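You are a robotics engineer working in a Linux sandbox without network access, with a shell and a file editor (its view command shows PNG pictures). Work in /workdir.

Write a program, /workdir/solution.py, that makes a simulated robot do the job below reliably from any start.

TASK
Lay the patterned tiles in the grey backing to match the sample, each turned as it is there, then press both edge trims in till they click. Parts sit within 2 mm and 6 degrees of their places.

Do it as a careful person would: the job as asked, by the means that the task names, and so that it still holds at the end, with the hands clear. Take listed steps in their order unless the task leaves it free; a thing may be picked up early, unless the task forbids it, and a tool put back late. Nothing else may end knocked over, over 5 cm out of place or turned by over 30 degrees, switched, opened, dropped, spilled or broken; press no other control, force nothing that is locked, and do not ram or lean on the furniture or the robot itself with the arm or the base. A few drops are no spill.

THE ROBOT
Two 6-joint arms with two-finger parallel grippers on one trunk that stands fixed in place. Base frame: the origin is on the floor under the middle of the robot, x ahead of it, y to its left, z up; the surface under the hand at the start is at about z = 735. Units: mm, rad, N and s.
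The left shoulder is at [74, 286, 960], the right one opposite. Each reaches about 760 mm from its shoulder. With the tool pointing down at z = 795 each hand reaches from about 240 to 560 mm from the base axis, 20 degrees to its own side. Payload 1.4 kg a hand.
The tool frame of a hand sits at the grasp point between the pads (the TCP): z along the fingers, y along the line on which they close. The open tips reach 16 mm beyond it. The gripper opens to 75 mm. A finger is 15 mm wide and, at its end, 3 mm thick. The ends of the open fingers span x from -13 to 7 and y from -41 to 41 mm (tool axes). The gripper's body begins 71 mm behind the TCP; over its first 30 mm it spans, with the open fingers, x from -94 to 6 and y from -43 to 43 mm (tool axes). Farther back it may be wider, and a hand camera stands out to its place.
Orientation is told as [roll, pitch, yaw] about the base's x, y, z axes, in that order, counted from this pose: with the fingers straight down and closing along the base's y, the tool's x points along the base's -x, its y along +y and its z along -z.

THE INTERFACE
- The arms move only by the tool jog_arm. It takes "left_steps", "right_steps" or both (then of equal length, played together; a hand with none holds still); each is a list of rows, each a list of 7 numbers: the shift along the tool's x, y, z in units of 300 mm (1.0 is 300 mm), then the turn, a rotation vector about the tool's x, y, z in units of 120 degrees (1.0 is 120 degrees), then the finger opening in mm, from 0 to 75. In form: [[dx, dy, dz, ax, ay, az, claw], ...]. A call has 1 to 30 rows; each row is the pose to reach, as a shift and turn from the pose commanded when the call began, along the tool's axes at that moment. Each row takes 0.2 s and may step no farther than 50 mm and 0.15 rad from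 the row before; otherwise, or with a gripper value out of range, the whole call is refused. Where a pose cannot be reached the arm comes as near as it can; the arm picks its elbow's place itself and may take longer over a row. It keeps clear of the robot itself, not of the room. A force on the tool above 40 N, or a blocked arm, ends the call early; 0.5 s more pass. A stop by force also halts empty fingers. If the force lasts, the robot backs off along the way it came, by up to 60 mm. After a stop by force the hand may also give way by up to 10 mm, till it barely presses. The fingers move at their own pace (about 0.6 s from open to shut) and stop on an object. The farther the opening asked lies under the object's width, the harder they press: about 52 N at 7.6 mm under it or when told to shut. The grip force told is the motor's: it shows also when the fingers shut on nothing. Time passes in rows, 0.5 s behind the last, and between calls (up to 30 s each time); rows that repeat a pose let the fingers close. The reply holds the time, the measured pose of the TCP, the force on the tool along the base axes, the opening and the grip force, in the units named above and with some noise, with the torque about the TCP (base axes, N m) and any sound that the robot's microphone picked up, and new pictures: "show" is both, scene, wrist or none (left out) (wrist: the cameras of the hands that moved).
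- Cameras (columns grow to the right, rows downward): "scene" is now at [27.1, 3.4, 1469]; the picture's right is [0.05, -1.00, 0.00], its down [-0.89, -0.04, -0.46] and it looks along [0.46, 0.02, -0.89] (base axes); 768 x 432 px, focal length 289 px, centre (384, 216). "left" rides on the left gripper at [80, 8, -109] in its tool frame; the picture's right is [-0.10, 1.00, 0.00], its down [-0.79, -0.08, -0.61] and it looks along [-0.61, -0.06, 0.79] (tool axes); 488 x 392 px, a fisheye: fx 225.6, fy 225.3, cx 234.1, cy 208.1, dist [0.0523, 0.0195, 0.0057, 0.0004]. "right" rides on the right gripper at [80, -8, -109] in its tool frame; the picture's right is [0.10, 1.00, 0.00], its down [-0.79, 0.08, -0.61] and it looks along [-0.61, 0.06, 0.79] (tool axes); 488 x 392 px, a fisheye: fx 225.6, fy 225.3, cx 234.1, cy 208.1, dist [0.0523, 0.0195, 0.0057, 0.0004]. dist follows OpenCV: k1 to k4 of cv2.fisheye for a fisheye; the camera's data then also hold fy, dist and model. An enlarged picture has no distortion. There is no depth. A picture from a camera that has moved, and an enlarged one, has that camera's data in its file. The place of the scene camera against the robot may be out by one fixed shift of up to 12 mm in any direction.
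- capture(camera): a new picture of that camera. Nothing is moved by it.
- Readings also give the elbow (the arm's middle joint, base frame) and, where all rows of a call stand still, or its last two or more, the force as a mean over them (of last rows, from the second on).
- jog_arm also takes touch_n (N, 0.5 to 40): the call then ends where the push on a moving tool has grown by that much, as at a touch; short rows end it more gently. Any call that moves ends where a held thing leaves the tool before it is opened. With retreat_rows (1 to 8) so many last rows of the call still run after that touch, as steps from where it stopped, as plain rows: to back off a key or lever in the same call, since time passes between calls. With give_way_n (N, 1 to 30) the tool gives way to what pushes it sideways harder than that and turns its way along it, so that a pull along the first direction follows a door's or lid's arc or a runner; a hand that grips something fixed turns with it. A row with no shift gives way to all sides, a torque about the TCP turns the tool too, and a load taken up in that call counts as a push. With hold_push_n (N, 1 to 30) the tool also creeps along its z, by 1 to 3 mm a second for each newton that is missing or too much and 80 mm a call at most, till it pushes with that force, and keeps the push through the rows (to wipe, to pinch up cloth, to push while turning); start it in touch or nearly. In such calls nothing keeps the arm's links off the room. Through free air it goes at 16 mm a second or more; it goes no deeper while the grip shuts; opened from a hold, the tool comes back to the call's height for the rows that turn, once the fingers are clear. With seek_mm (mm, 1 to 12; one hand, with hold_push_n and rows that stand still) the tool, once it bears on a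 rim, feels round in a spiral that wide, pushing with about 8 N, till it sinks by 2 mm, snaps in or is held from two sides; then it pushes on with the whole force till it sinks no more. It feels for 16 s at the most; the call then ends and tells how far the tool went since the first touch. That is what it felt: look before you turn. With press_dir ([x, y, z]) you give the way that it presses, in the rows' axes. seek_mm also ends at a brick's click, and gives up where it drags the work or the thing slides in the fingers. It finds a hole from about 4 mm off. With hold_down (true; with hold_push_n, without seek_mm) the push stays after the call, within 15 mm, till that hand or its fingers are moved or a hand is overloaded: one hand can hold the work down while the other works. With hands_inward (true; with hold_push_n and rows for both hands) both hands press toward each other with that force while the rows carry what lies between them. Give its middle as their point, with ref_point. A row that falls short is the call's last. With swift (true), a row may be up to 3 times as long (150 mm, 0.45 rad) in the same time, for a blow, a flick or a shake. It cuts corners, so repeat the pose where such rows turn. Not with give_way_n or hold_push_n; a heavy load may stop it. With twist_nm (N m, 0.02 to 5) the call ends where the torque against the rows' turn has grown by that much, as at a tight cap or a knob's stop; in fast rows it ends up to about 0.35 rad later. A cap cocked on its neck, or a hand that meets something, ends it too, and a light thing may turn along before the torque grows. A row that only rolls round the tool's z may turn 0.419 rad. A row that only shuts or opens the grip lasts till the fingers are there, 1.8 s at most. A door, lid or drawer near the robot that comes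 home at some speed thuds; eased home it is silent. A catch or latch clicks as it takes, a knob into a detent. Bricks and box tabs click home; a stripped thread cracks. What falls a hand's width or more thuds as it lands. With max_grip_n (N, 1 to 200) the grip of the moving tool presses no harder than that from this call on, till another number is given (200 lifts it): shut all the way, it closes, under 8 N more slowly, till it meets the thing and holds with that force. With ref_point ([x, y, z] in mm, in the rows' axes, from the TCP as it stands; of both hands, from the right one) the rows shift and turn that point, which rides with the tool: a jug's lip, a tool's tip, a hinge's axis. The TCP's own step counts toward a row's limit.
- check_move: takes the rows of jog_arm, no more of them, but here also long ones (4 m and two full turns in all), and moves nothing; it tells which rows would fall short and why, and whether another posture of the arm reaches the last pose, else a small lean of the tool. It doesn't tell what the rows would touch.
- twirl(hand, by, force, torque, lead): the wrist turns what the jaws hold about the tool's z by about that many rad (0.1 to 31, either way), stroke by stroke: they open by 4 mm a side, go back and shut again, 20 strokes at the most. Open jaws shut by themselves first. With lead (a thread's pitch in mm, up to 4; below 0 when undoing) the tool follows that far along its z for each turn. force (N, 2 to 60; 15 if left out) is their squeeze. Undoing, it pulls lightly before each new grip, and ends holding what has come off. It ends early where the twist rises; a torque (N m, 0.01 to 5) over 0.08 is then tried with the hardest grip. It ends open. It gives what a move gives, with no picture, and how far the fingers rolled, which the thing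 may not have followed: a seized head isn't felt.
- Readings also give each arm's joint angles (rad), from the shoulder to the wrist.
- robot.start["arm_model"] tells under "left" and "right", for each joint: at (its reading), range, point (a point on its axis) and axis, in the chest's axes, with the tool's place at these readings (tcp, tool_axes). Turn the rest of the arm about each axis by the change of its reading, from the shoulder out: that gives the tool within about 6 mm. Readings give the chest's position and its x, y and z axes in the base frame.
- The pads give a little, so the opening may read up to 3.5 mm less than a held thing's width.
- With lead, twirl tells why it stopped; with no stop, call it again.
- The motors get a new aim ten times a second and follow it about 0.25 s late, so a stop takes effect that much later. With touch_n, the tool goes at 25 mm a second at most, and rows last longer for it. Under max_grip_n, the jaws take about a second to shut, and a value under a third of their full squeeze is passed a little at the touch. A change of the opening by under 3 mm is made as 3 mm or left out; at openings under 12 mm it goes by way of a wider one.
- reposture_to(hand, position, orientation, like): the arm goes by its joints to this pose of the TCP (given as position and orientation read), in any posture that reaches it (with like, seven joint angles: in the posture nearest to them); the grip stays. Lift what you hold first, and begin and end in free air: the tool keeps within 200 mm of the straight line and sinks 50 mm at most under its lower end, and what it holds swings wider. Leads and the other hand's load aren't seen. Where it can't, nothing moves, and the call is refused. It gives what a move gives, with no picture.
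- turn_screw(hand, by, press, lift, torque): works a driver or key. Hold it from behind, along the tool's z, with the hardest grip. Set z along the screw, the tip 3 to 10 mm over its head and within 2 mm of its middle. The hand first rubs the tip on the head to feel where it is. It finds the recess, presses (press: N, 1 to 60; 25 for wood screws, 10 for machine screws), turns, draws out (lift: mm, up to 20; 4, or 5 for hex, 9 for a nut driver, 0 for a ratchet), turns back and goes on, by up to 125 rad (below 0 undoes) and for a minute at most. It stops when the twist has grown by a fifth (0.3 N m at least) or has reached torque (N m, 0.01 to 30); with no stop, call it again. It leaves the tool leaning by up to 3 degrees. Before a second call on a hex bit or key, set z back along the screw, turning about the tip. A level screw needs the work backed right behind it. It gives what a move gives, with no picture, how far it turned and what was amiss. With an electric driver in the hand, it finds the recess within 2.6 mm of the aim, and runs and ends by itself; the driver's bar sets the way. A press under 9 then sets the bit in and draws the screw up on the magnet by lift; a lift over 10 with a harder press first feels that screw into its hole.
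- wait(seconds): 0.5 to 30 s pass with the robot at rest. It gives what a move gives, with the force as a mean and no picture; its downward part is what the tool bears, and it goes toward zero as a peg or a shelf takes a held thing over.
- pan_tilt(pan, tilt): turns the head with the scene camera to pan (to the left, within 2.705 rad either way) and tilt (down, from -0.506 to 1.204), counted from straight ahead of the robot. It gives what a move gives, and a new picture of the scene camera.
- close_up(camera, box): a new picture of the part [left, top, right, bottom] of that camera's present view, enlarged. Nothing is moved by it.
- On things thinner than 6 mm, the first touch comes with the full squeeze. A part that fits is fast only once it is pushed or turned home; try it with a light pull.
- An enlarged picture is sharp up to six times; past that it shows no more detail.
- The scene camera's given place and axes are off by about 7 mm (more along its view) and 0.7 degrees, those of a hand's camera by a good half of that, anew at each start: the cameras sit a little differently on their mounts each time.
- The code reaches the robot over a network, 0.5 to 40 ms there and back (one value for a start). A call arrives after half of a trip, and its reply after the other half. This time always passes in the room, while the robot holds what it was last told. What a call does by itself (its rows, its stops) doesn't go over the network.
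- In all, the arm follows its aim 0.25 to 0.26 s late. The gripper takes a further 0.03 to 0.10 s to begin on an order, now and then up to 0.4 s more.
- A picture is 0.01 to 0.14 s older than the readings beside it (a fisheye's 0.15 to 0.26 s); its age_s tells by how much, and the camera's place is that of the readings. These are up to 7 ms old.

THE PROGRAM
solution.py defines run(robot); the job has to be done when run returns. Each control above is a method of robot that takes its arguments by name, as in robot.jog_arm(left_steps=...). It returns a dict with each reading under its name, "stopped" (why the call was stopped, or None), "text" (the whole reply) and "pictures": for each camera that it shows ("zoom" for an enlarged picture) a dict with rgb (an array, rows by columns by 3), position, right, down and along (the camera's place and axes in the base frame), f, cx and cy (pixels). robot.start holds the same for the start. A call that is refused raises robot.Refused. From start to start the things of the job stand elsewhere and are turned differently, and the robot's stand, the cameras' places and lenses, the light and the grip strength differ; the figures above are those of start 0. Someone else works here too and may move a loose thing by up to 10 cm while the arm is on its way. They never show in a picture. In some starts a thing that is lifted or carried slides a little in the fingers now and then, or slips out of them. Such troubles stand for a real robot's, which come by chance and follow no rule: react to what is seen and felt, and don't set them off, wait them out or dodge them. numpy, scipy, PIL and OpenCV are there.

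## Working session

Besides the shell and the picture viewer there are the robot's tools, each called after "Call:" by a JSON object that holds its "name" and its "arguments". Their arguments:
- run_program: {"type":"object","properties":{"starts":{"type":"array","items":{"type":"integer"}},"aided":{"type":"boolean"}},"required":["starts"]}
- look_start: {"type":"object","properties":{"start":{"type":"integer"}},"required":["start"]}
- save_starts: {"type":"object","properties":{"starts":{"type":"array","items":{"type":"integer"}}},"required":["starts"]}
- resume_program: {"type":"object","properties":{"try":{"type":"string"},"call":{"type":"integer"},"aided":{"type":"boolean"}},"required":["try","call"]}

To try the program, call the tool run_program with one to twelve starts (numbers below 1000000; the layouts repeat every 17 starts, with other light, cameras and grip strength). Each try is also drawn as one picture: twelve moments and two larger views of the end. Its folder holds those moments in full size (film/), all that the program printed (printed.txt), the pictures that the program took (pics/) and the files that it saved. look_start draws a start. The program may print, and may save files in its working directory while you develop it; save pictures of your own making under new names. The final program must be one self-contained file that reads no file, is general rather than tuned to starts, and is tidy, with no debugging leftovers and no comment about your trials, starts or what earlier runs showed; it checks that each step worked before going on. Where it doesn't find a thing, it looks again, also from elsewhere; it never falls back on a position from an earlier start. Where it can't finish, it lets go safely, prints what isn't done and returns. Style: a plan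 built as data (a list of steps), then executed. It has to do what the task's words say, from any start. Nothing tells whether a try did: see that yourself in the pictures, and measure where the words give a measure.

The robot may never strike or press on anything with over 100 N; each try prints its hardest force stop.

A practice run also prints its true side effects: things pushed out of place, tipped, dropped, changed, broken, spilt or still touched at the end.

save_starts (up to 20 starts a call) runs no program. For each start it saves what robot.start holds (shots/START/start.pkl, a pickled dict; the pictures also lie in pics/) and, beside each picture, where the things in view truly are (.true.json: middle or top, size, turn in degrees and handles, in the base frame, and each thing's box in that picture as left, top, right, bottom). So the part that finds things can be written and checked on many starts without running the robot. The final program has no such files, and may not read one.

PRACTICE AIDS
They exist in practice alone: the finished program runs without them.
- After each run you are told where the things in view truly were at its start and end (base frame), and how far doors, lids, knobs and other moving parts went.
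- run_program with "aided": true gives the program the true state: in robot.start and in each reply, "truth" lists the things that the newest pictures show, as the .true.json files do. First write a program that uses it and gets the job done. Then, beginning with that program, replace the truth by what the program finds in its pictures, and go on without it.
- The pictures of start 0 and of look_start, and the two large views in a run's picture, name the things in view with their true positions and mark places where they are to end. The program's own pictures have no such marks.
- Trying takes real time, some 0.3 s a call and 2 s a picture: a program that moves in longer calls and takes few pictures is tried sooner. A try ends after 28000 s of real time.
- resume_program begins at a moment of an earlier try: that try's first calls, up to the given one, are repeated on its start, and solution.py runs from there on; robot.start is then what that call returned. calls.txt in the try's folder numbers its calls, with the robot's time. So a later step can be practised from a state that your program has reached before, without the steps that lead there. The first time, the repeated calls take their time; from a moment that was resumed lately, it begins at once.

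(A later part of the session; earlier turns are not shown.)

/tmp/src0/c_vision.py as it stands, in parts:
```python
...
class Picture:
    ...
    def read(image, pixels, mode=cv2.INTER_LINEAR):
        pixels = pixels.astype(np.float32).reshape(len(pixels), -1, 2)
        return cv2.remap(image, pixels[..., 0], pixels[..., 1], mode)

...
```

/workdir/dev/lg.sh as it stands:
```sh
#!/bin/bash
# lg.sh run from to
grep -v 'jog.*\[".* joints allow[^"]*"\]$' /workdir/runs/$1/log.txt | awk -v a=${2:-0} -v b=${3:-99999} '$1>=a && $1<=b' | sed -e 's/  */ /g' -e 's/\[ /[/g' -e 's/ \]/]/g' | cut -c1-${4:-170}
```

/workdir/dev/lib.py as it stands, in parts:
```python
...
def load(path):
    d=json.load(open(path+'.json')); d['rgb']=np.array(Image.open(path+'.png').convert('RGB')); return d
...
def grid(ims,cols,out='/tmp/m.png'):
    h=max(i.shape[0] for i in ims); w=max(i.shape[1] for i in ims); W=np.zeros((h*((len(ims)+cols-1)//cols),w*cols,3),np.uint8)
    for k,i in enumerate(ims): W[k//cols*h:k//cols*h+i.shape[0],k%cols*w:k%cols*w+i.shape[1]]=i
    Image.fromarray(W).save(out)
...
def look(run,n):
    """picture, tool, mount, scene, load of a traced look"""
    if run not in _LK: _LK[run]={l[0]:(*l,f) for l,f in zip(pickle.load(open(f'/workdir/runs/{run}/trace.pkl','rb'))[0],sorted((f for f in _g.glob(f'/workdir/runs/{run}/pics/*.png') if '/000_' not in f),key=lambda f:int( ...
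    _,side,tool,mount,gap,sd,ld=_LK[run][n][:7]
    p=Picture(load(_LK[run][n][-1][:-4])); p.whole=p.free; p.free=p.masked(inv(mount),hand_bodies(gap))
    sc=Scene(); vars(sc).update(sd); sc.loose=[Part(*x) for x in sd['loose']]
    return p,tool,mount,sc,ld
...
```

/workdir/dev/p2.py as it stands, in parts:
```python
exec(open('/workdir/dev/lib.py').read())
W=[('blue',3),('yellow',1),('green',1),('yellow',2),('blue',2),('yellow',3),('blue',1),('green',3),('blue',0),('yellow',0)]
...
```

Call:
{"name": "run_program", "arguments": {"starts": [33,34,39,41,42,43,52,53], "aided": true}}

```text
start 33: the program ran to its end; ended at 899 s after 665 calls; force stops 0; side effects: none; picture: runs/018_start33/film.png
truly, at the start (base frame, mm): yellow patterned tile middle [335.0, -100.0, 759.0], turned 87.0 degrees; blue patterned tile middle [245.0, 350.0, 759.0], turned -93.0 degrees; green patterned tile middle [290.0, 440.0, 759.0], turned 177.0 degrees; blue patterned tile middle [290.0, -190.0, 759.0], turned -177.0 degrees; yellow patterned tile middle [335.0, 350.0, 759.0], turned -90.0 degrees; blue patterned tile middle [245.0, -100.0, 759.0], turned 3.0 degrees; yellow patterned tile middle [380.0, -190.0, 759.0], turned -93.0 degrees; green patterned tile middle [425.0, -100.0, 759.0], turned -180.0 degrees; yellow patterned tile middle [425.0, 350.0, 759.0], turned 93.0 degrees; blue patterned tile middle [380.0, 440.0, 759.0], turned 90.0 degrees; aluminium edge trim middle [445.0, 125.0, 757.0], turned -90.0 degrees; aluminium edge trim middle [490.0, 125.0, 757.0], turned -90.0 degrees; grey tile backing middle [315.0, 125.0, 758.0], turned -90.0 degrees; tiling kit board middle [415.0, 125.0, 745.0], turned -90.0 degrees; finished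 border sample middle [610.0, 125.0, 830.0], turned -90.0 degrees
truly, at the end (base frame, mm): yellow patterned tile middle [288.0, 71.0, 769.0], turned 90.0 degrees; blue patterned tile middle [288.0, 233.0, 769.0], turned 90.0 degrees; green patterned tile middle [342.0, 124.0, 769.0], turned -90.0 degrees; blue patterned tile middle [289.0, 17.0, 769.0], turned -180.0 degrees; yellow patterned tile middle [289.0, 179.0, 769.0], turned -180.0 degrees; blue patterned tile middle [342.0, 71.0, 769.0], turned 0.0 degrees; yellow patterned tile middle [342.0, 17.0, 769.0], turned -90.0 degrees; green patterned tile middle [288.0, 125.0, 769.0], turned 90.0 degrees; yellow patterned tile middle [342.0, 233.0, 769.0], turned 0.0 degrees; blue patterned tile middle [343.0, 179.0, 769.0], turned -90.0 degrees; aluminium edge trim middle [251.0, 125.0, 769.0], turned -90.0 degrees; aluminium edge trim middle [467.0, 124.0, 754.0], turned -90.0 degrees; orange work t-shirt middle [310.0, -504.0, 776.0], its own corners (two of the hem, then the upper outer ends) [[174.0, -460.0, 737.0], [310.0, -486.0, 736.0], [224.0, -581.0, 738.0], [240.0, -425.0, 736.0]], the middle of its top edge [449.0, -513.0, 744.0], 13% lying open; grey tile backing middle [315.0, 125.0, 758.0], turned -90.0 degrees; tiling kit board middle [415.0, 125.0, 745.0], turned -90.0 degrees
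323 408 lay the tile in row 2, column 4: the left arm stopped: stopped in row 14 (left hand): the held thing left the tool; the commanded pose is now the measured one
507 637 press the near trim into its slot: forced drop
576 717 press the far trim into its slot: forced drop
589 741 press the far trim into its slot: the left arm stopped: out of reach
601 766 press the far trim into its slot: the left arm stopped: out of reach
613 791 press the far trim into its slot: the left arm stopped: out of reach
625 816 press the far trim into its slot: the left arm stopped: out of reach
637 842 press the far trim into its slot: the left arm stopped: out of reach
649 867 press the far trim into its slot: the left arm stopped: out of reach
661 892 press the far trim into its slot: the left arm stopped: out of reach
665 899 Not done: press the far trim into its slot; make the far trim click; check the finished panel

start 34: the program ran to its end; ended at 1755 s after 1097 calls; force stops 0; side effects: none; picture: runs/018_start34/film.png
truly, at the start (base frame, mm): yellow patterned tile middle [435.0, -200.0, 759.0], turned 87.0 degrees; blue patterned tile middle [345.0, 250.0, 759.0], turned -93.0 degrees; green patterned tile middle [390.0, 340.0, 759.0], turned 177.0 degrees; blue patterned tile middle [390.0, -290.0, 759.0], turned -177.0 degrees; yellow patterned tile middle [435.0, 250.0, 759.0], turned -90.0 degrees; blue patterned tile middle [345.0, -200.0, 759.0], turned 3.0 degrees; yellow patterned tile middle [480.0, -290.0, 759.0], turned -93.0 degrees; green patterned tile middle [525.0, -200.0, 759.0], turned -180.0 degrees; yellow patterned tile middle [525.0, 250.0, 759.0], turned 93.0 degrees; blue patterned tile middle [480.0, 340.0,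 759.0], turned 90.0 degrees; aluminium edge trim middle [270.0, 0.0, 757.0], turned -74.0 degrees; aluminium edge trim middle [591.0, -30.0, 757.0], turned -92.0 degrees; grey tile backing middle [415.0, 25.0, 758.0], turned -90.0 degrees; tiling kit board middle [515.0, 25.0, 745.0], turned -90.0 degrees
truly, at the end (base frame, mm): yellow patterned tile middle [389.0, -29.0, 769.0], turned 90.0 degrees; blue patterned tile middle [442.0, 79.0, 769.0], turned -90.0 degrees; green patterned tile middle [442.0, 25.0, 769.0], turned -90.0 degrees; blue patterned tile middle [388.0, -83.0, 769.0], turned 180.0 degrees; yellow patterned tile middle [442.0, 132.0, 769.0], turned 0.0 degrees; blue patterned tile middle [442.0, -30.0, 769.0], turned 0.0 degrees; yellow patterned tile middle [442.0, -84.0, 769.0], turned -90.0 degrees; green patterned tile middle [389.0, 24.0, 769.0], turned 90.0 degrees; yellow patterned tile middle [388.0, 79.0, 769.0], turned -180.0 degrees; blue patterned tile middle [388.0, 133.0, 769.0], turned 90.0 degrees; aluminium edge trim middle [351.0, 25.0, 769.0], turned -90.0 degrees; aluminium edge trim middle [519.0, -1.0, 752.0], turned -90.0 degrees; orange work t-shirt middle [410.0, -604.0, 776.0], its own corners (two of the hem, then the upper outer ends) [[274.0, -560.0, 737.0], [410.0, -586.0, 736.0], [324.0, -681.0, 738.0], [340.0, -525.0, 736.0]], the middle of its top edge [549.0, -613.0, 744.0], 13% lying open
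613 718 press the near trim into its slot: forced drop
679 806 press the far trim into its slot: forced drop
739 941 press the far trim into its slot: no trim is to be found
798 1076 press the far trim into its slot: no trim is to be found
857 1210 press the far trim into its slot: no trim is to be found
916 1344 press the far trim into its slot: no trim is to be found
975 1479 press the far trim into its slot: no trim is to be found
1034 1613 press the far trim into its slot: no trim is to be found
1093 1747 press the far trim into its slot: no trim is to be found
1097 1755 Not done: press the far trim into its slot; make the far trim click; check the finished panel

start 39: the program ran to its end; ended at 1119 s after 923 calls; force stops 0; side effects: tb trim1 is still touched; picture: runs/018_start39/film.png
truly, at the start (base frame, mm): yellow patterned tile middle [485.0, -200.0, 759.0], turned 87.0 degrees; blue patterned tile middle [395.0, 250.0, 759.0], turned -93.0 degrees; green patterned tile middle [440.0, 340.0, 759.0], turned 177.0 degrees; blue patterned tile middle [440.0, -290.0, 759.0], turned -177.0 degrees; yellow patterned tile middle [485.0, 250.0, 759.0], turned -90.0 degrees; blue patterned tile middle [395.0, -200.0, 759.0], turned 3.0 degrees; yellow patterned tile middle [530.0, -290.0, 759.0], turned -93.0 degrees; green patterned tile middle [575.0, -200.0, 759.0], turned -180.0 degrees; yellow patterned tile middle [575.0, 250.0, 759.0], turned 93.0 degrees; blue patterned tile middle [530.0, 340.0, 759.0], turned 90.0 degrees; aluminium edge trim middle [595.0, 25.0, 757.0], turned -90.0 degrees; aluminium edge trim middle [640.0, 25.0, 757.0], turned -90.0 degrees; grey tile backing middle [465.0, 25.0, 758.0], turned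 -90.0 degrees; tiling kit board middle [565.0, 25.0, 745.0], turned -90.0 degrees
truly, at the end (base frame, mm): yellow patterned tile middle [438.0, -29.0, 769.0], turned 90.0 degrees; blue patterned tile middle [491.0, 79.0, 769.0], turned -90.0 degrees; green patterned tile middle [438.0, 25.0, 769.0], turned 90.0 degrees; blue patterned tile middle [438.0, -83.0, 769.0], turned 180.0 degrees; yellow patterned tile middle [438.0, 79.0, 769.0], turned -180.0 degrees; blue patterned tile middle [491.0, -29.0, 769.0], turned 0.0 degrees; yellow patterned tile middle [492.0, -83.0, 769.0], turned -90.0 degrees; green patterned tile middle [491.0, 25.0, 769.0], turned -90.0 degrees; yellow patterned tile middle [491.0, 133.0, 769.0], turned 0.0 degrees; blue patterned tile middle [438.0, 133.0, 769.0], turned 90.0 degrees; aluminium edge trim middle [401.0, 25.0, 769.0], turned -90.0 degrees; aluminium edge trim middle [539.0, 25.0, 771.0], turned -92.0 degrees; tiling kit board middle [565.0, 25.0, 745.0], turned -90.0 degrees; grey tile backing middle [465.0, 25.0, 758.0], turned -90.0 degrees; finished border sample middle [760.0, 25.0, 830.0], turned -90.0 degrees; pressure gauge middle [495.0, -30.0, 425.0], turned -90.0 degrees
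541 643 press the near trim into its slot: forced drop
619 756 press the far trim into its slot: forced drop
702 875 press the far trim into its slot: the trim did not go into its slot
730 904 press the far trim into its slot: the trim did not go into its slot
763 938 press the far trim into its slot: the trim did not go into its slot
798 978 press the far trim into its slot: the trim did not go into its slot
829 1012 press the far trim into its slot: the trim did not go into its slot
859 1041 press the far trim into its slot: the trim did not go into its slot
898 1082 press the far trim into its slot: the trim did not go into its slot
904 1092 take the hands away: something holds the left hand back
910 1101 take the hands away: something holds the left hand back
916 1110 take the hands away: something holds the left hand back
923 1119 take the hands away: something holds the left hand back
923 1119 Not done: press the far trim into its slot; make the far trim click; check the finished panel; take the hands away

start 41: the program ran to its end; ended at 1590 s after 864 calls; force stops 0; side effects: none; picture: runs/018_start41/film.png
truly, at the start (base frame, mm): yellow patterned tile middle [435.0, -250.0, 759.0], turned 87.0 degrees; blue patterned tile middle [345.0, 200.0, 759.0], turned -93.0 degrees; green patterned tile middle [390.0, 290.0, 759.0], turned 177.0 degrees; blue patterned tile middle [390.0, -340.0, 759.0], turned -177.0 degrees; yellow patterned tile middle [435.0, 200.0, 759.0], turned -90.0 degrees; blue patterned tile middle [345.0, -250.0, 759.0], turned 3.0 degrees; yellow patterned tile middle [480.0, -340.0, 759.0], turned -93.0 degrees; green patterned tile middle [525.0, -250.0, 759.0], turned -180.0 degrees; yellow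 patterned tile middle [525.0, 200.0, 759.0], turned 93.0 degrees; blue patterned tile middle [480.0, 290.0, 759.0], turned 90.0 degrees; aluminium edge trim middle [545.0, -25.0, 757.0], turned -90.0 degrees; aluminium edge trim middle [590.0, -25.0, 757.0], turned -90.0 degrees; grey tile backing middle [415.0, -25.0, 758.0], turned -90.0 degrees; tiling kit board middle [515.0, -25.0, 745.0], turned -90.0 degrees
truly, at the end (base frame, mm): yellow patterned tile middle [388.0, -80.0, 769.0], turned 90.0 degrees; blue patterned tile middle [388.0, 83.0, 769.0], turned 90.0 degrees; green patterned tile middle [388.0, -25.0, 769.0], turned 90.0 degrees; blue patterned tile middle [442.0, -79.0, 769.0], turned 0.0 degrees; yellow patterned tile middle [389.0, 29.0, 769.0], turned 180.0 degrees; blue patterned tile middle [388.0, -133.0, 769.0], turned -180.0 degrees; yellow patterned tile middle [442.0, -133.0, 769.0], turned -90.0 degrees; green patterned tile middle [443.0, -25.0, 769.0], turned -90.0 degrees; yellow patterned tile middle [442.0, 83.0, 769.0], turned 0.0 degrees; blue patterned tile middle [442.0, 29.0, 769.0], turned -90.0 degrees; aluminium edge trim middle [351.0, -25.0, 769.0], turned -90.0 degrees; aluminium edge trim middle [516.0, -25.0, 752.0], turned -90.0 degrees; orange work t-shirt middle [410.0, -654.0, 776.0], its own corners (two of the hem, then the upper outer ends) [[274.0, -610.0, 737.0], [410.0, -636.0, 736.0], [324.0, -731.0, 738.0], [340.0, -575.0, 736.0]], the middle of its top edge [549.0, -663.0, 744.0], 13% lying open
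364 528 press the near trim into its slot: forced drop
446 652 press the far trim into its slot: forced drop
506 784 press the far trim into its slot: no trim is to be found
565 916 press the far trim into its slot: no trim is to be found
624 1049 press the far trim into its slot: no trim is to be found
683 1182 press the far trim into its slot: no trim is to be found
742 1315 press the far trim into its slot: no trim is to be found
801 1449 press the far trim into its slot: no trim is to be found
860 1582 press the far trim into its slot: no trim is to be found
864 1590 Not done: press the far trim into its slot; make the far trim click; check the finished panel

start 42: the program ran to its end; ended at 1600 s after 918 calls; force stops 0; side effects: none; picture: runs/018_start42/film.png
truly, at the start (base frame, mm): yellow patterned tile middle [385.0, -200.0, 759.0], turned 87.0 degrees; blue patterned tile middle [295.0, 250.0, 759.0], turned -93.0 degrees; green patterned tile middle [340.0, 340.0, 759.0], turned 177.0 degrees; blue patterned tile middle [340.0, -290.0, 759.0], turned -177.0 degrees; yellow patterned tile middle [385.0, 250.0, 759.0], turned -90.0 degrees; blue patterned tile middle [295.0, -200.0, 759.0], turned 3.0 degrees; yellow patterned tile middle [430.0, -290.0, 759.0], turned -93.0 degrees; green patterned tile middle [475.0, -200.0, 759.0], turned -180.0 degrees; yellow patterned tile middle [475.0, 250.0, 759.0], turned 93.0 degrees; blue patterned tile middle [430.0, 340.0, 759.0], turned 90.0 degrees; aluminium edge trim middle [495.0, 25.0, 757.0], turned -90.0 degrees; aluminium edge trim middle [540.0, 25.0, 757.0], turned -90.0 degrees; grey tile backing middle [365.0, 25.0, 758.0], turned -90.0 degrees; orange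 work t-shirt middle [360.0, -604.0, 776.0], its own corners (two of the hem, then the upper outer ends) [[224.0, -560.0, 737.0], [360.0, -586.0, 736.0], [274.0, -681.0, 738.0], [290.0, -525.0, 736.0]], the middle of its top edge [499.0, -613.0, 744.0], 13% lying open; tiling kit board middle [465.0, 25.0, 745.0], turned -90.0 degrees
truly, at the end (base frame, mm): yellow patterned tile middle [338.0, -29.0, 769.0], turned 90.0 degrees; blue patterned tile middle [338.0, 133.0, 769.0], turned 90.0 degrees; green patterned tile middle [392.0, 25.0, 769.0], turned -90.0 degrees; blue patterned tile middle [392.0, -30.0, 769.0], turned 0.0 degrees; yellow patterned tile middle [392.0, 133.0, 769.0], turned 0.0 degrees; blue patterned tile middle [338.0, -83.0, 769.0], turned -180.0 degrees; yellow patterned tile middle [392.0, -83.0, 769.0], turned -90.0 degrees; green patterned tile middle [339.0, 24.0, 769.0], turned 90.0 degrees; yellow patterned tile middle [339.0, 79.0, 769.0], turned 180.0 degrees; blue patterned tile middle [392.0, 79.0, 769.0], turned -90.0 degrees; aluminium edge trim middle [301.0, 25.0, 769.0], turned -90.0 degrees; aluminium edge trim middle [517.0, 25.0, 754.0], turned -90.0 degrees; orange work t-shirt middle [360.0, -604.0, 776.0], its own corners (two of the hem, then the upper outer ends) [[224.0, -560.0, 737.0], [360.0, -586.0, 736.0], [274.0, -681.0, 738.0], [290.0, -525.0, 736.0]], the middle of its top edge [499.0, -613.0, 744.0], 13% lying open
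437 555 press the near trim into its slot: forced drop
501 631 press the far trim into its slot: forced drop
560 762 press the far trim into its slot: no trim is to be found
619 899 press the far trim into its slot: no trim is to be found
678 1037 press the far trim into its slot: no trim is to be found
737 1175 press the far trim into its slot: no trim is to be found
796 1315 press the far trim into its slot: no trim is to be found
855 1453 press the far trim into its slot: no trim is to be found
914 1592 press the far trim into its slot: no trim is to be found
918 1600 Not done: press the far trim into its slot; make the far trim click; check the finished panel

start 43: the program ran to its end; ended at 1058 s after 896 calls; force stops 0; side effects: none; picture: runs/018_start43/film.png
truly, at the start (base frame, mm): yellow patterned tile middle [385.0, -100.0, 759.0], turned 87.0 degrees; blue patterned tile middle [295.0, 350.0, 759.0], turned -93.0 degrees; green patterned tile middle [340.0, 440.0, 759.0], turned 177.0 degrees; blue patterned tile middle [340.0, -190.0, 759.0], turned -177.0 degrees; yellow patterned tile middle [385.0, 350.0, 759.0], turned -90.0 degrees; blue patterned tile middle [295.0, -100.0, 759.0], turned 3.0 degrees; yellow patterned tile middle [430.0, -190.0, 759.0], turned -93.0 degrees; green patterned tile middle [475.0, -100.0, 759.0], turned -180.0 degrees; yellow patterned tile middle [475.0, 350.0, 759.0], turned 93.0 degrees; blue patterned tile middle [430.0, 440.0, 759.0], turned 90.0 degrees; aluminium edge trim middle [495.0, 125.0, 757.0], turned -90.0 degrees; aluminium edge trim middle [540.0, 125.0, 757.0], turned -90.0 degrees; grey tile backing middle [365.0, 125.0, 758.0], turned -90.0 degrees; tiling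 kit board middle [465.0, 125.0, 745.0], turned -90.0 degrees; finished border sample middle [660.0, 125.0, 830.0], turned -90.0 degrees; orange work t-shirt middle [360.0, -504.0, 776.0], its own corners (two of the hem, then the upper outer ends) [[224.0, -460.0, 737.0], [360.0, -486.0, 736.0], [274.0, -581.0, 738.0], [290.0, -425.0, 736.0]], the middle of its top edge [499.0, -513.0, 744.0], 13% lying open
truly, at the end (base frame, mm): yellow patterned tile middle [338.0, 71.0, 769.0], turned 90.0 degrees; blue patterned tile middle [338.0, 233.0, 769.0], turned 90.0 degrees; green patterned tile middle [392.0, 125.0, 769.0], turned -90.0 degrees; blue patterned tile middle [338.0, 17.0, 769.0], turned -180.0 degrees; yellow patterned tile middle [393.0, 233.0, 769.0], turned 0.0 degrees; blue patterned tile middle [392.0, 179.0, 769.0], turned -90.0 degrees; yellow patterned tile middle [393.0, 17.0, 769.0], turned -90.0 degrees; green patterned tile middle [339.0, 125.0, 769.0], turned 90.0 degrees; yellow patterned tile middle [339.0, 179.0, 769.0], turned -180.0 degrees; blue patterned tile middle [392.0, 71.0, 769.0], turned 0.0 degrees; aluminium edge trim middle [301.0, 125.0, 769.0], turned -90.0 degrees; aluminium edge trim middle [473.0, 123.0, 757.0], turned -90.0 degrees; orange work t-shirt middle [360.0, -504.0, 776.0], its own corners (two of the hem, then the upper outer ends) [[224.0, -460.0, 737.0], [360.0, -486.0, 736.0], [274.0, -581.0, 738.0], [290.0, -425.0, 736.0]], the middle of its top edge [499.0, -513.0, 744.0], 13% lying open; grey tile backing middle [365.0, 125.0, 758.0], turned -90.0 degrees
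499 619 press the near trim into its slot: forced drop
572 705 press the far trim into its slot: forced drop
639 778 press the far trim into its slot: the trim did not go into its slot
672 810 press the far trim into its slot: the trim did not go into its slot
725 866 press the far trim into its slot: the trim did not go into its slot
760 901 press the far trim into its slot: the trim did not go into its slot
803 946 press the far trim into its slot: the trim did not go into its slot
848 1005 press the far trim into its slot: the trim did not go into its slot
887 1040 press the far trim into its slot: the trim did not go into its slot
896 1058 Not done: press the far trim into its slot; make the far trim click; check the finished panel

start 52: the program ran to its end; ended at 1776 s after 1087 calls; force stops 0; side effects: none; picture: runs/018_start52/film.png
truly, at the start (base frame, mm): yellow patterned tile middle [385.0, -150.0, 759.0], turned 87.0 degrees; blue patterned tile middle [295.0, 300.0, 759.0], turned -93.0 degrees; green patterned tile middle [340.0, 390.0, 759.0], turned 177.0 degrees; blue patterned tile middle [340.0, -240.0, 759.0], turned -177.0 degrees; yellow patterned tile middle [385.0, 300.0, 759.0], turned -90.0 degrees; blue patterned tile middle [295.0, -150.0, 759.0], turned 3.0 degrees; yellow patterned tile middle [430.0, -240.0, 759.0], turned -93.0 degrees; green patterned tile middle [475.0, -150.0, 759.0], turned 180.0 degrees; yellow patterned tile middle [475.0, 300.0, 759.0], turned 93.0 degrees; blue patterned tile middle [430.0, 390.0, 759.0], turned 90.0 degrees; aluminium edge trim middle [223.0, -37.0, 757.0], turned -94.0 degrees; aluminium edge trim middle [554.0, -101.0, 757.0], turned 79.0 degrees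; grey tile backing middle [365.0, 75.0, 758.0], turned -90.0 degrees; tiling kit board middle [465.0, 75.0, 745.0], turned -90.0 degrees; finished border sample middle [660.0, 75.0, 830.0], turned -90.0 degrees
truly, at the end (base frame, mm): yellow patterned tile middle [338.0, 21.0, 769.0], turned 90.0 degrees; blue patterned tile middle [392.0, 129.0, 769.0], turned -90.0 degrees; green patterned tile middle [392.0, 75.0, 769.0], turned -90.0 degrees; blue patterned tile middle [338.0, -33.0, 769.0], turned -180.0 degrees; yellow patterned tile middle [338.0, 129.0, 769.0], turned 180.0 degrees; blue patterned tile middle [392.0, 21.0, 769.0], turned 0.0 degrees; yellow patterned tile middle [392.0, -33.0, 769.0], turned -90.0 degrees; green patterned tile middle [338.0, 75.0, 769.0], turned 90.0 degrees; yellow patterned tile middle [392.0, 183.0, 769.0], turned 0.0 degrees; blue patterned tile middle [338.0, 183.0, 769.0], turned 90.0 degrees; aluminium edge trim middle [301.0, 75.0, 769.0], turned -90.0 degrees; aluminium edge trim middle [518.0, -32.0, 754.0], turned 85.0 degrees; orange work t-shirt middle [360.0, -554.0, 776.0], its own corners (two of the hem, then the upper outer ends) [[224.0, -510.0, 737.0], [360.0, -536.0, 736.0], [274.0, -631.0, 738.0], [290.0, -475.0, 736.0]], the middle of its top edge [499.0, -563.0, 744.0], 13% lying open
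616 756 press the near trim into its slot: forced drop
628 780 press the near trim into its slot: the left arm stopped: out of reach
695 874 press the far trim into its slot: forced drop
741 976 press the far trim into its slot: the trim is not where it was
801 1113 press the far trim into its slot: no trim is to be found
860 1250 press the far trim into its slot: no trim is to be found
919 1388 press the far trim into its slot: no trim is to be found
964 1493 press the far trim into its slot: the trim is not where it was
1024 1631 press the far trim into its slot: no trim is to be found
1083 1767 press the far trim into its slot: no trim is to be found
1087 1776 Not done: press the far trim into its slot; make the far trim click; check the finished panel

start 53: the program ran to its end; ended at 1010 s after 755 calls; force stops 0; side effects: none; picture: runs/018_start53/film.png
truly, at the start (base frame, mm): yellow patterned tile middle [435.0, -100.0, 759.0], turned 87.0 degrees; blue patterned tile middle [345.0, 350.0, 759.0], turned -93.0 degrees; green patterned tile middle [390.0, 440.0, 759.0], turned 177.0 degrees; blue patterned tile middle [390.0, -190.0, 759.0], turned -177.0 degrees; yellow patterned tile middle [435.0, 350.0, 759.0], turned -90.0 degrees; blue patterned tile middle [345.0, -100.0, 759.0], turned 3.0 degrees; yellow patterned tile middle [480.0, -190.0, 759.0], turned -93.0 degrees; green patterned tile middle [525.0, -100.0, 759.0], turned -180.0 degrees; yellow patterned tile middle [525.0, 350.0, 759.0], turned 93.0 degrees; blue patterned tile middle [480.0, 440.0, 759.0], turned 90.0 degrees; aluminium edge trim middle [252.0, -24.0, 757.0], turned -91.0 degrees; aluminium edge trim middle [548.0, 76.0, 757.0], turned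 -94.0 degrees; grey tile backing middle [415.0, 125.0, 758.0], turned -90.0 degrees; tiling kit board middle [515.0, 125.0, 745.0], turned -90.0 degrees; finished border sample middle [710.0, 125.0, 830.0], turned -90.0 degrees; orange work t-shirt middle [410.0, -504.0, 776.0], its own corners (two of the hem, then the upper outer ends) [[274.0, -460.0, 737.0], [410.0, -486.0, 736.0], [324.0, -581.0, 738.0], [340.0, -425.0, 736.0]], the middle of its top edge [549.0, -513.0, 744.0], 13% lying open
truly, at the end (base frame, mm): yellow patterned tile middle [389.0, 71.0, 769.0], turned 90.0 degrees; blue patterned tile middle [388.0, 233.0, 769.0], turned 90.0 degrees; green patterned tile middle [442.0, 125.0, 769.0], turned -90.0 degrees; blue patterned tile middle [388.0, 17.0, 769.0], turned 180.0 degrees; yellow patterned tile middle [388.0, 179.0, 769.0], turned 180.0 degrees; blue patterned tile middle [442.0, 179.0, 769.0], turned -90.0 degrees; yellow patterned tile middle [442.0, 17.0, 769.0], turned -90.0 degrees; green patterned tile middle [388.0, 125.0, 769.0], turned 90.0 degrees; yellow patterned tile middle [442.0, 233.0, 769.0], turned 0.0 degrees; blue patterned tile middle [442.0, 72.0, 769.0], turned 0.0 degrees; aluminium edge trim middle [351.0, 125.0, 769.0], turned -90.0 degrees; aluminium edge trim middle [497.0, 117.0, 775.0], turned -91.0 degrees; orange work t-shirt middle [410.0, -504.0, 776.0], its own corners (two of the hem, then the upper outer ends) [[274.0, -460.0, 737.0], [410.0, -486.0, 736.0], [324.0, -581.0, 738.0], [340.0, -425.0, 736.0]], the middle of its top edge [549.0, -513.0, 744.0], 13% lying open; grey tile backing middle [415.0, 125.0, 758.0], turned -90.0 degrees
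442 573 lay the tile in row 2, column 5: the left arm stopped: stopped in row 8 (left hand): the held thing left the tool; the commanded pose is now the measured one
576 756 lay the tile in row 2, column 5: a tile does not go into its cell
597 788 press the near trim into its slot: forced drop
675 905 press the far trim into its slot: forced drop
685 917 press the far trim into its slot: the trim is not where it was
695 929 press the far trim into its slot: the trim is not where it was
705 942 press the far trim into its slot: the trim is not where it was
716 956 press the far trim into its slot: the trim is not where it was
726 969 press the far trim into its slot: the trim is not where it was
738 985 press the far trim into its slot: the trim is not where it was
750 1000 press the far trim into its slot: the trim is not where it was
755 1010 Not done: press the far trim into its slot; make the far trim click; check the finished panel
```

```bash
cd /workdir; for s in 33 34 39 41 42 43 52 53; do echo "== $s: $(grep -E 'FAULT tile|NUDGED' runs/018_start$s/log.txt | sed -e 's/.*FAULT tile \([0-9]\).*/F\1/' -e 's/.*NUDGED/n/' | tr '\n' ' ')"; grep -E "FAULT trim|fallen|TRUTH alu" runs/018_start$s/log.txt | sed -e 's/  */ /g' -e 's/TRUTH aluminium edge trim/T/' | head -16 | cut -c1-110; done
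```

```text
== 33: F3 n F9 n n n n 
 506 636 FAULT trim [43.2 -1.2 40. -0. -0. -0.1]
 513 644 fallen [43.7 -1.2 40.1 -0.1] [41.7 -1.2 29. 0.9]
 515 647 fallen [41.7 -1.2 29. 0.9] [41.7 -1.2 29. 0.9]
 518 650 fallen [41.7 -1.2 29. 0.9] [42.7 -1.2 29. 0.4]
 554 687 T [251. 125. 770.] -90.0 0
 575 716 FAULT trim [140.9 -0.6 39.3 0.1 -0.4 0. ]
 576 717 T [467. 124. 754.] -90.0 64
 582 724 fallen [140.3 -0.4 38.7 0.1] None
 594 749 fallen [140.3 -0.4 38.7 0.1] None
 606 774 fallen [140.3 -0.4 38.7 0.1] None
 618 799 fallen [140.3 -0.4 38.7 0.1] None
 630 824 fallen [140.3 -0.4 38.7 0.1] None
 642 849 fallen [140.3 -0.4 38.7 0.1] None
 654 874 fallen [140.3 -0.4 38.7 0.1] None
== 34: F0 n n F1 n n F7 n n n F4 n n n n 
 612 716 FAULT trim [-103.8 -11.9 39.5 0.1 0. 6.5]
 613 718 T [310. 13. 757.] -84.0 0
 619 725 fallen [-103.8 -12.1 39.8 6.5] None
 656 774 T [351. 24. 771.] -90.0 1
 678 805 FAULT trim [119.8 -26.2 41.7 -9.2 0. 178.5]
 679 806 T [519. -1. 752.] -90.0 90
 702 857 fallen [120.2 -25.9 43. 178.6] None
 727 915 fallen [120.2 -25.9 43. 178.6] None
 761 991 fallen [120.2 -25.9 43. 178.6] None
 786 1049 fallen [120.2 -25.9 43. 178.6] None
 820 1126 fallen [120.2 -25.9 43. 178.6] None
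 845 1183 fallen [120.2 -25.9 43. 178.6] None
 879 1260 fallen [120.2 -25.9 43. 178.6] None
 904 1318 fallen [120.2 -25.9 43. 178.6] None
 938 1394 fallen [120.2 -25.9 43. 178.6] None
 963 1453 fallen [120.2 -25.9 43. 178.6] None
== 39: F5 n F1 n F7 F9 n 
 540 642 FAULT trim [34.5 3.3 43.8 -0.2 -7.2 0.3]
 559 679 fallen [35.9 3.6 44.6 0.5] [33.9 3.6 29. -0.5]
 561 684 fallen [33.9 3.6 29. -0.5] [35.9 3.5 29. 0.5]
 564 687 fallen [35.9 3.5 29. 0.5] [36.9 3.6 29. 0.5]
 599 726 T [401. 25. 770.] -90.0 1
 614 747 T [637. 25. 758.] -90.0 24
 618 755 FAULT trim [85.2 0.7 43.6 0.2 -3.1 -0.2]
 619 756 T [567. 26. 752.] -90.0 90
 641 799 fallen [91. -0.6 48.2 0.1] None
 840 1025 T [538. 19. 771.] -91.0 88
 903 1090 T [542. 24. 771.] -91.0 88
 922 1118 T [539. 25. 771.] -92.0 89
== 41: F8 n 
 363 526 FAULT trim [-78.1 -0.3 42.8 -0.4 0.1 179.9]
 370 535 fallen [-77.8 -0.6 43. 179.9] None
 390 578 fallen [-77. 20. 21. -0.] [-77. 20. 21. 2.]
 423 611 T [351. -25. 771.] -90.0 1
 445 651 FAULT trim [114.6 0.1 41.2 -8. -0.3 179.4]
 446 652 T [516. -25. 752.] -90.0 90
 469 700 fallen [116.6 1.7 43.3 179.4] None
 494 757 fallen [116.6 1.7 43.3 179.4] None
 528 832 fallen [116.6 1.7 43.3 179.4] None
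 553 889 fallen [116.6 1.7 43.3 179.4] None
 587 965 fallen [116.6 1.7 43.3 179.4] None
 612 1022 fallen [116.6 1.7 43.3 179.4] None
 646 1098 fallen [116.6 1.7 43.3 179.4] None
 671 1155 fallen [116.6 1.7 43.3 179.4] None
 705 1231 fallen [116.6 1.7 43.3 179.4] None
 730 1288 fallen [116.6 1.7 43.3 179.4] None
== 42: F0 n F2 n n F8 n 
 436 553 FAULT trim [ 8.2 0. 42.4 -0.3 -0.6 0.2]
 443 562 fallen [ 7.8 0.4 42. 0.1] [ 6.8 0.4 29. 0.6]
 445 565 fallen [ 6.8 0.4 29. 0.6] [ 7.8 0.4 29. -0.4]
 447 567 fallen [ 7.8 0.4 29. -0.4] [ 7.8 0.4 29. 0.1]
 479 601 T [301. 25. 770.] -90.0 1
 500 629 FAULT trim [139.2 0.6 38.8 0.1 -1.5 0.2]
 501 631 T [517. 25. 754.] -90.0 64
 523 675 fallen [140.3 0.3 38.9 0.2] None
 582 813 fallen [140.3 0.3 38.9 0.2] None
 641 950 fallen [140.3 0.3 38.9 0.2] None
 700 1088 fallen [140.3 0.3 38.9 0.2] None
 818 1366 fallen [140.3 0.3 38.9 0.2] None
 877 1505 fallen [140.3 0.3 38.9 0.2] None
== 43: F6 n F8 n n F4 n n 
 498 618 FAULT trim [46.6 0.2 41.7 -0.4 -0.7 -0.2]
 505 626 fallen [46.4 -0.3 41.2 -0.2] [44.4 -0.3 29. -1.2]
 507 629 fallen [44.4 -0.3 29. -1.2] [46.4 -0.3 29. -0.7]
 509 632 fallen [46.4 -0.3 29. -0.7] [46.4 -0.3 29. -0.2]
 545 671 T [301. 125. 770.] -90.0 0
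 571 704 FAULT trim [134.5 -2.1 43.8 -0.2 -0.7 -0.1]
 572 705 T [471. 123. 757.] -90.0 180
 578 712 fallen [134.4 -1.7 43.3 0. ] None
 892 1048 T [473. 123. 761.] -90.0 178
== 52: F5 n n n F6 n F2 n n n F7 n F3 n n n n 
 615 755 FAULT trim [-118.4 -72.8 37.6 4.1 0.8 177.6]
 616 756 T [247. 1. 757.] -93.0 0
 622 763 fallen [-117.8 -72.5 36.4 177.5] None
 624 776 T [234. 73. 757.] -93.0 0
 675 838 T [301. 75. 770.] -90.0 0
 694 873 FAULT trim [ 142. -106.1 38.7 -0.4 0.8 173.5]
 695 874 T [518. -32. 754.] 85.0 60
 716 919 fallen [ 144.1 -107.1 40.6 173.3] None
 718 923 fallen [ 144.1 -107.1 40.6 173.3] None
 762 1023 fallen [ 130.7 -113.6 3. 176. ] None
 764 1027 fallen [ 130.7 -113.6 3. 176. ] None
 821 1159 fallen [ 130.7 -113.6 3. 176. ] None
 880 1296 fallen [ 130.7 -113.6 3. 176. ] None
 939 1434 fallen [ 130.7 -113.6 3. 176. ] None
 985 1540 fallen [ 130.7 -113.3 3. 176. ] None
1044 1676 fallen [ 130.7 -113.3 3. 176. ] None
== 53: F5 n n F2 n F9 n n n n n 
 596 786 FAULT trim [-98.7 -43.9 42.5 -0.1 -0.4 -0.3]
 597 788 T [315. 80. 757.] -90.0 0
 603 795 fallen [-100.2 -42.8 39.8 -0.4] None
 648 859 T [351. 125. 771.] -90.0 1
 674 904 FAULT trim [83.5 -6.4 42.6 -0. -1.1 -0.5]
 681 911 fallen [83.4 -6.8 42.7 -0.4] None
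 685 917 fallen [71.8 20.4 21. -0.9] None
 691 924 fallen [71.8 20.4 21. -0.9] None
 695 929 fallen [72.1 20.7 21. -0.9] None
 701 937 fallen [72.1 20.7 21. -0.9] None
 705 942 fallen [73. 21. 21. 0.] None
 711 949 fallen [73. 21. 21. 0.] None
 716 956 fallen [71.8 20. 21. -1. ] None
 722 963 fallen [71.8 20. 21. -1. ] None
 726 969 fallen [71. 21. 21. -1.] None
 732 976 fallen [71. 21. 21. -1.] None
```

```bash
cd /workdir; dev/lg.sh 018_start39 600 705 150 | grep -v " kit \|scan" | head -48; dev/lg.sh 018_start43 572 640 150 | grep -v " kit \|scan" | head -24
```

```text
 600 727 jog left F [-1.9 1.8 10.4] gap 10.1 []
 601 728 jog left F [-1.1 0.7 12.9] gap 10.1 []
 602 729 jog left F [-2.4 1.8 15.7] gap 10.1 []
 603 731 jog left F [-5.8 3.5 19.9] gap 10.1 ['heard: snap']
 604 732 pushed; clicks 1
 605 734 let go
 606 736 STEP make the near trim click
 606 736 STEP press the far trim into its slot
 606 736 take trim [175. -0. 3.] left head 1 lean [-22.1 19.3] off 59
 609 740 trim 0.71 [-1. 1.2 -0. -0. 0. -0.4]
 611 743 trim 0.75 [-1. -0.3 0. 0. 0. -0.]
 613 746 close
 614 747 TRUTH aluminium edge trim [637. 25. 758.] -90.0 24
 615 749 held gap 10.1 F [1.1 0. -1.4]
 616 749 held trim 0.95 [-0. 59.4 -7.7 -20.1 -0.]
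 618 755 FAULT trim [85.2 0.7 43.6 0.2 -3.1 -0.2]
 619 756 TRUTH aluminium edge trim [567. 26. 752.] -90.0 90
 619 756 !! press the far trim into its slot: forced drop
 619 756 recover
 641 799 fallen [91. -0.6 48.2 0.1] None
 649 817 take trim [101. 7. 3.] left head -0 lean [-3.3 28.7] off 39
 651 823 trim 0.74 [5.6 -0.4 -0. -0. 0. -0.1]
 657 830 trim 0.66 [0.8 -1.8 0. 0. 0. 0.]
 664 837 jog left F [6.8 -1.4 -1.2] gap 26.6 []
 664 837 close
 666 841 held gap 12.5 F [1.4 0.1 -0.8]
 667 841 held trim 0.39 [-0. 40.3 -7.3 -29.8 -0.]
 678 853 levelled [0. 40.3 -7. -29.8 0.3]
 681 858 held trim 0.38 [0. 40.3 -7. -29.8 0.3]
 687 863 tongue 1 [-0.1 131.2 3.6] held 10.0 far [-0.7 23.4] F [-1.1 0.9 -1.4] L [-2.2 2.4 -1.7]
 690 865 tongue 1 [-1.1 132.7 4.1] held 9.8 far [-1.1 21.9] F [0.4 0.2 -0.7] L [-0.3 -0.2 -0.2]
 692 866 tongue 1 [-0.9 132.6 2.9] held 8.7 far [-1.1 20.9] F [-1.1 -0.1 1.] L [-2.1 0.1 -5.1]
 694 867 tongue 1 [-0.4 132.3 1.] held 6.9 far [-0.7 19.4] F [1.7 0.7 0.7] L [-3.3 1. -6.7]
 696 868 tongue 1 [0. 131.7 -0.9] held 5.3 far [0.2 18.3] F [0.5 -0.3 2.1] L [-6.6 0.7 -8.3]
 698 870 tongue 1 [1.2 131.1 -3.1] held 3.4 far [1. 17.1] F [2.4 -0.6 -0.1] L [-9.3 1.4 -9.1]
 700 874 tongue 1 [2.8 131.9 -4.3] held 0.9 far [0.6 11.8] F [0.6 -0.5 0.4] L [-12.2 5.8 -9.8]
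 702 875 tongue 1 [2.9 132.9 -3.8] held 0.9 far [0.3 10.8] F [2.6 -1.7 0.6] L [-17.3 9.8 -12.1]
 702 875 !! press the far trim into its slot: the trim did not go into its slot
 702 875 recover
 572 705 TRUTH aluminium edge trim [471. 123. 757.] -90.0 180
 572 705 !! press the far trim into its slot: forced drop
 572 705 recover
 578 712 fallen [134.4 -1.7 43.3 0.] None
 578 712 take trim [105. -3. 3.] left head -0 lean [0. 9.9] off 38
 580 715 trim 0.76 [0.6 1.6 -0. -0. -0. 0.1]
 583 719 trim 0.91 [-0. -0.2 0. 0. 0. -0.1]
 584 720 close
 586 724 held gap 9.8 F [-2.3 0.2 -0.3]
 587 724 held trim 0.73 [-0. 38.6 -8.2 -10. 0.]
 598 736 levelled [0. 38.6 -7.8 -10.1 0.1]
 601 739 held trim 0.68 [0. 38.8 -7.8 -10.1 0.1]
 607 744 tongue -1 [-1. 131.6 3.] held 10.0 far [-2.1 23.3] F [-0.4 -0.4 -1.6] L [2. 1.1 4.1]
 609 745 tongue -1 [-3.6 132.2 0.8] held 7.5 far [-2.4 20.2] F [-0.9 0.3 -0.8] L [0.1 1.7 -1.5]
 611 746 tongue -1 [-4.1 133. -0.2] held 5.9 far [-3.7 17.4] F [0.1 0.4 1.5] L [0.3 1.4 -3.]
 613 748 tongue -1 [-4. 132.9 -0.8] held 5.2 far [-4.4 16.6] F [-1.9 0.2 1.1] L [-0.3 0.7 -5.2]
 615 749 tongue -1 [-3.7 133. -2.4] held 3.6 far [-4.2 14.8] F [-1.3 -1.6 1.6] L [-0.8 0.8 -6.7]
 617 750 tongue -1 [-3.7 132.9 -3.] held 3.3 far [-3.3 15.2] F [-0.7 -0.5 1.5] L [-0.7 0.4 -6.7]
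 619 753 tongue -1 [-3.2 132.5 -6.8] held -0.2 far [-3.3 12.4] F [1.4 -0.1 2.5] L [-0.9 3.9 -4.5]
 621 754 tongue -1 [-3.3 132.9 -5.4] held -0.2 far [-3.2 9.6] F [-2.4 0.7 3.3] L [-1.7 7.5 -7.8]
 623 755 tongue -1 [-3.3 132.9 -5.3] held -0.2 far [-3.1 9.3] F [0.8 -0.8 4.3] L [-1.5 11.6 -8.2]
 625 757 tongue -1 [-3.9 133.9 -4.6] held -0.2 far [-3.1 8.] F [-1.2 -1.7 3.2] L [-1.4 14.6 -8.7]
 627 759 tongue -1 [-5.3 135.6 -1.9] held -0.4 far [-3.4 2.5] F [0.7 -2.1 5.5] L [-2.3 13.4 -8.6]
 629 763 tongue -1 [-5.6 137.8 -3.9] held -0.3 far [-5.9 6.3] F [-1.6 -1.4 2.5] L [-3.1 9.4 -10.1]
```

```bash
cd /workdir; python3 - <<'E'
exec(open('dev/lib.py').read())
ims=[]
for run,n in (('39',651),('39',657),('39',667),('43',580),('43',583),('43',587),('41',454),('42',507),('53',685)):
    L=pickle.load(open(f'runs/018_start{run}/trace.pkl','rb'))[0]; n=min((l[0] for l in L),key=lambda k:abs(k-n))
    p,tool,mount,sc,ld=look('018_start'+run,n)
    im=np.clip(p.rgb,0,255).astype(np.uint8)[0:300,90:390]; im=cv2.resize(im,None,fx=1.7,fy=1.7,interpolation=cv2.INTER_CUBIC); cv2.putText(im,f'{run}:{n}',(5,20),0,.7,(255,0,0),2); ims.append(im)
grid(ims,3)
E
```

```text
(no output)
```

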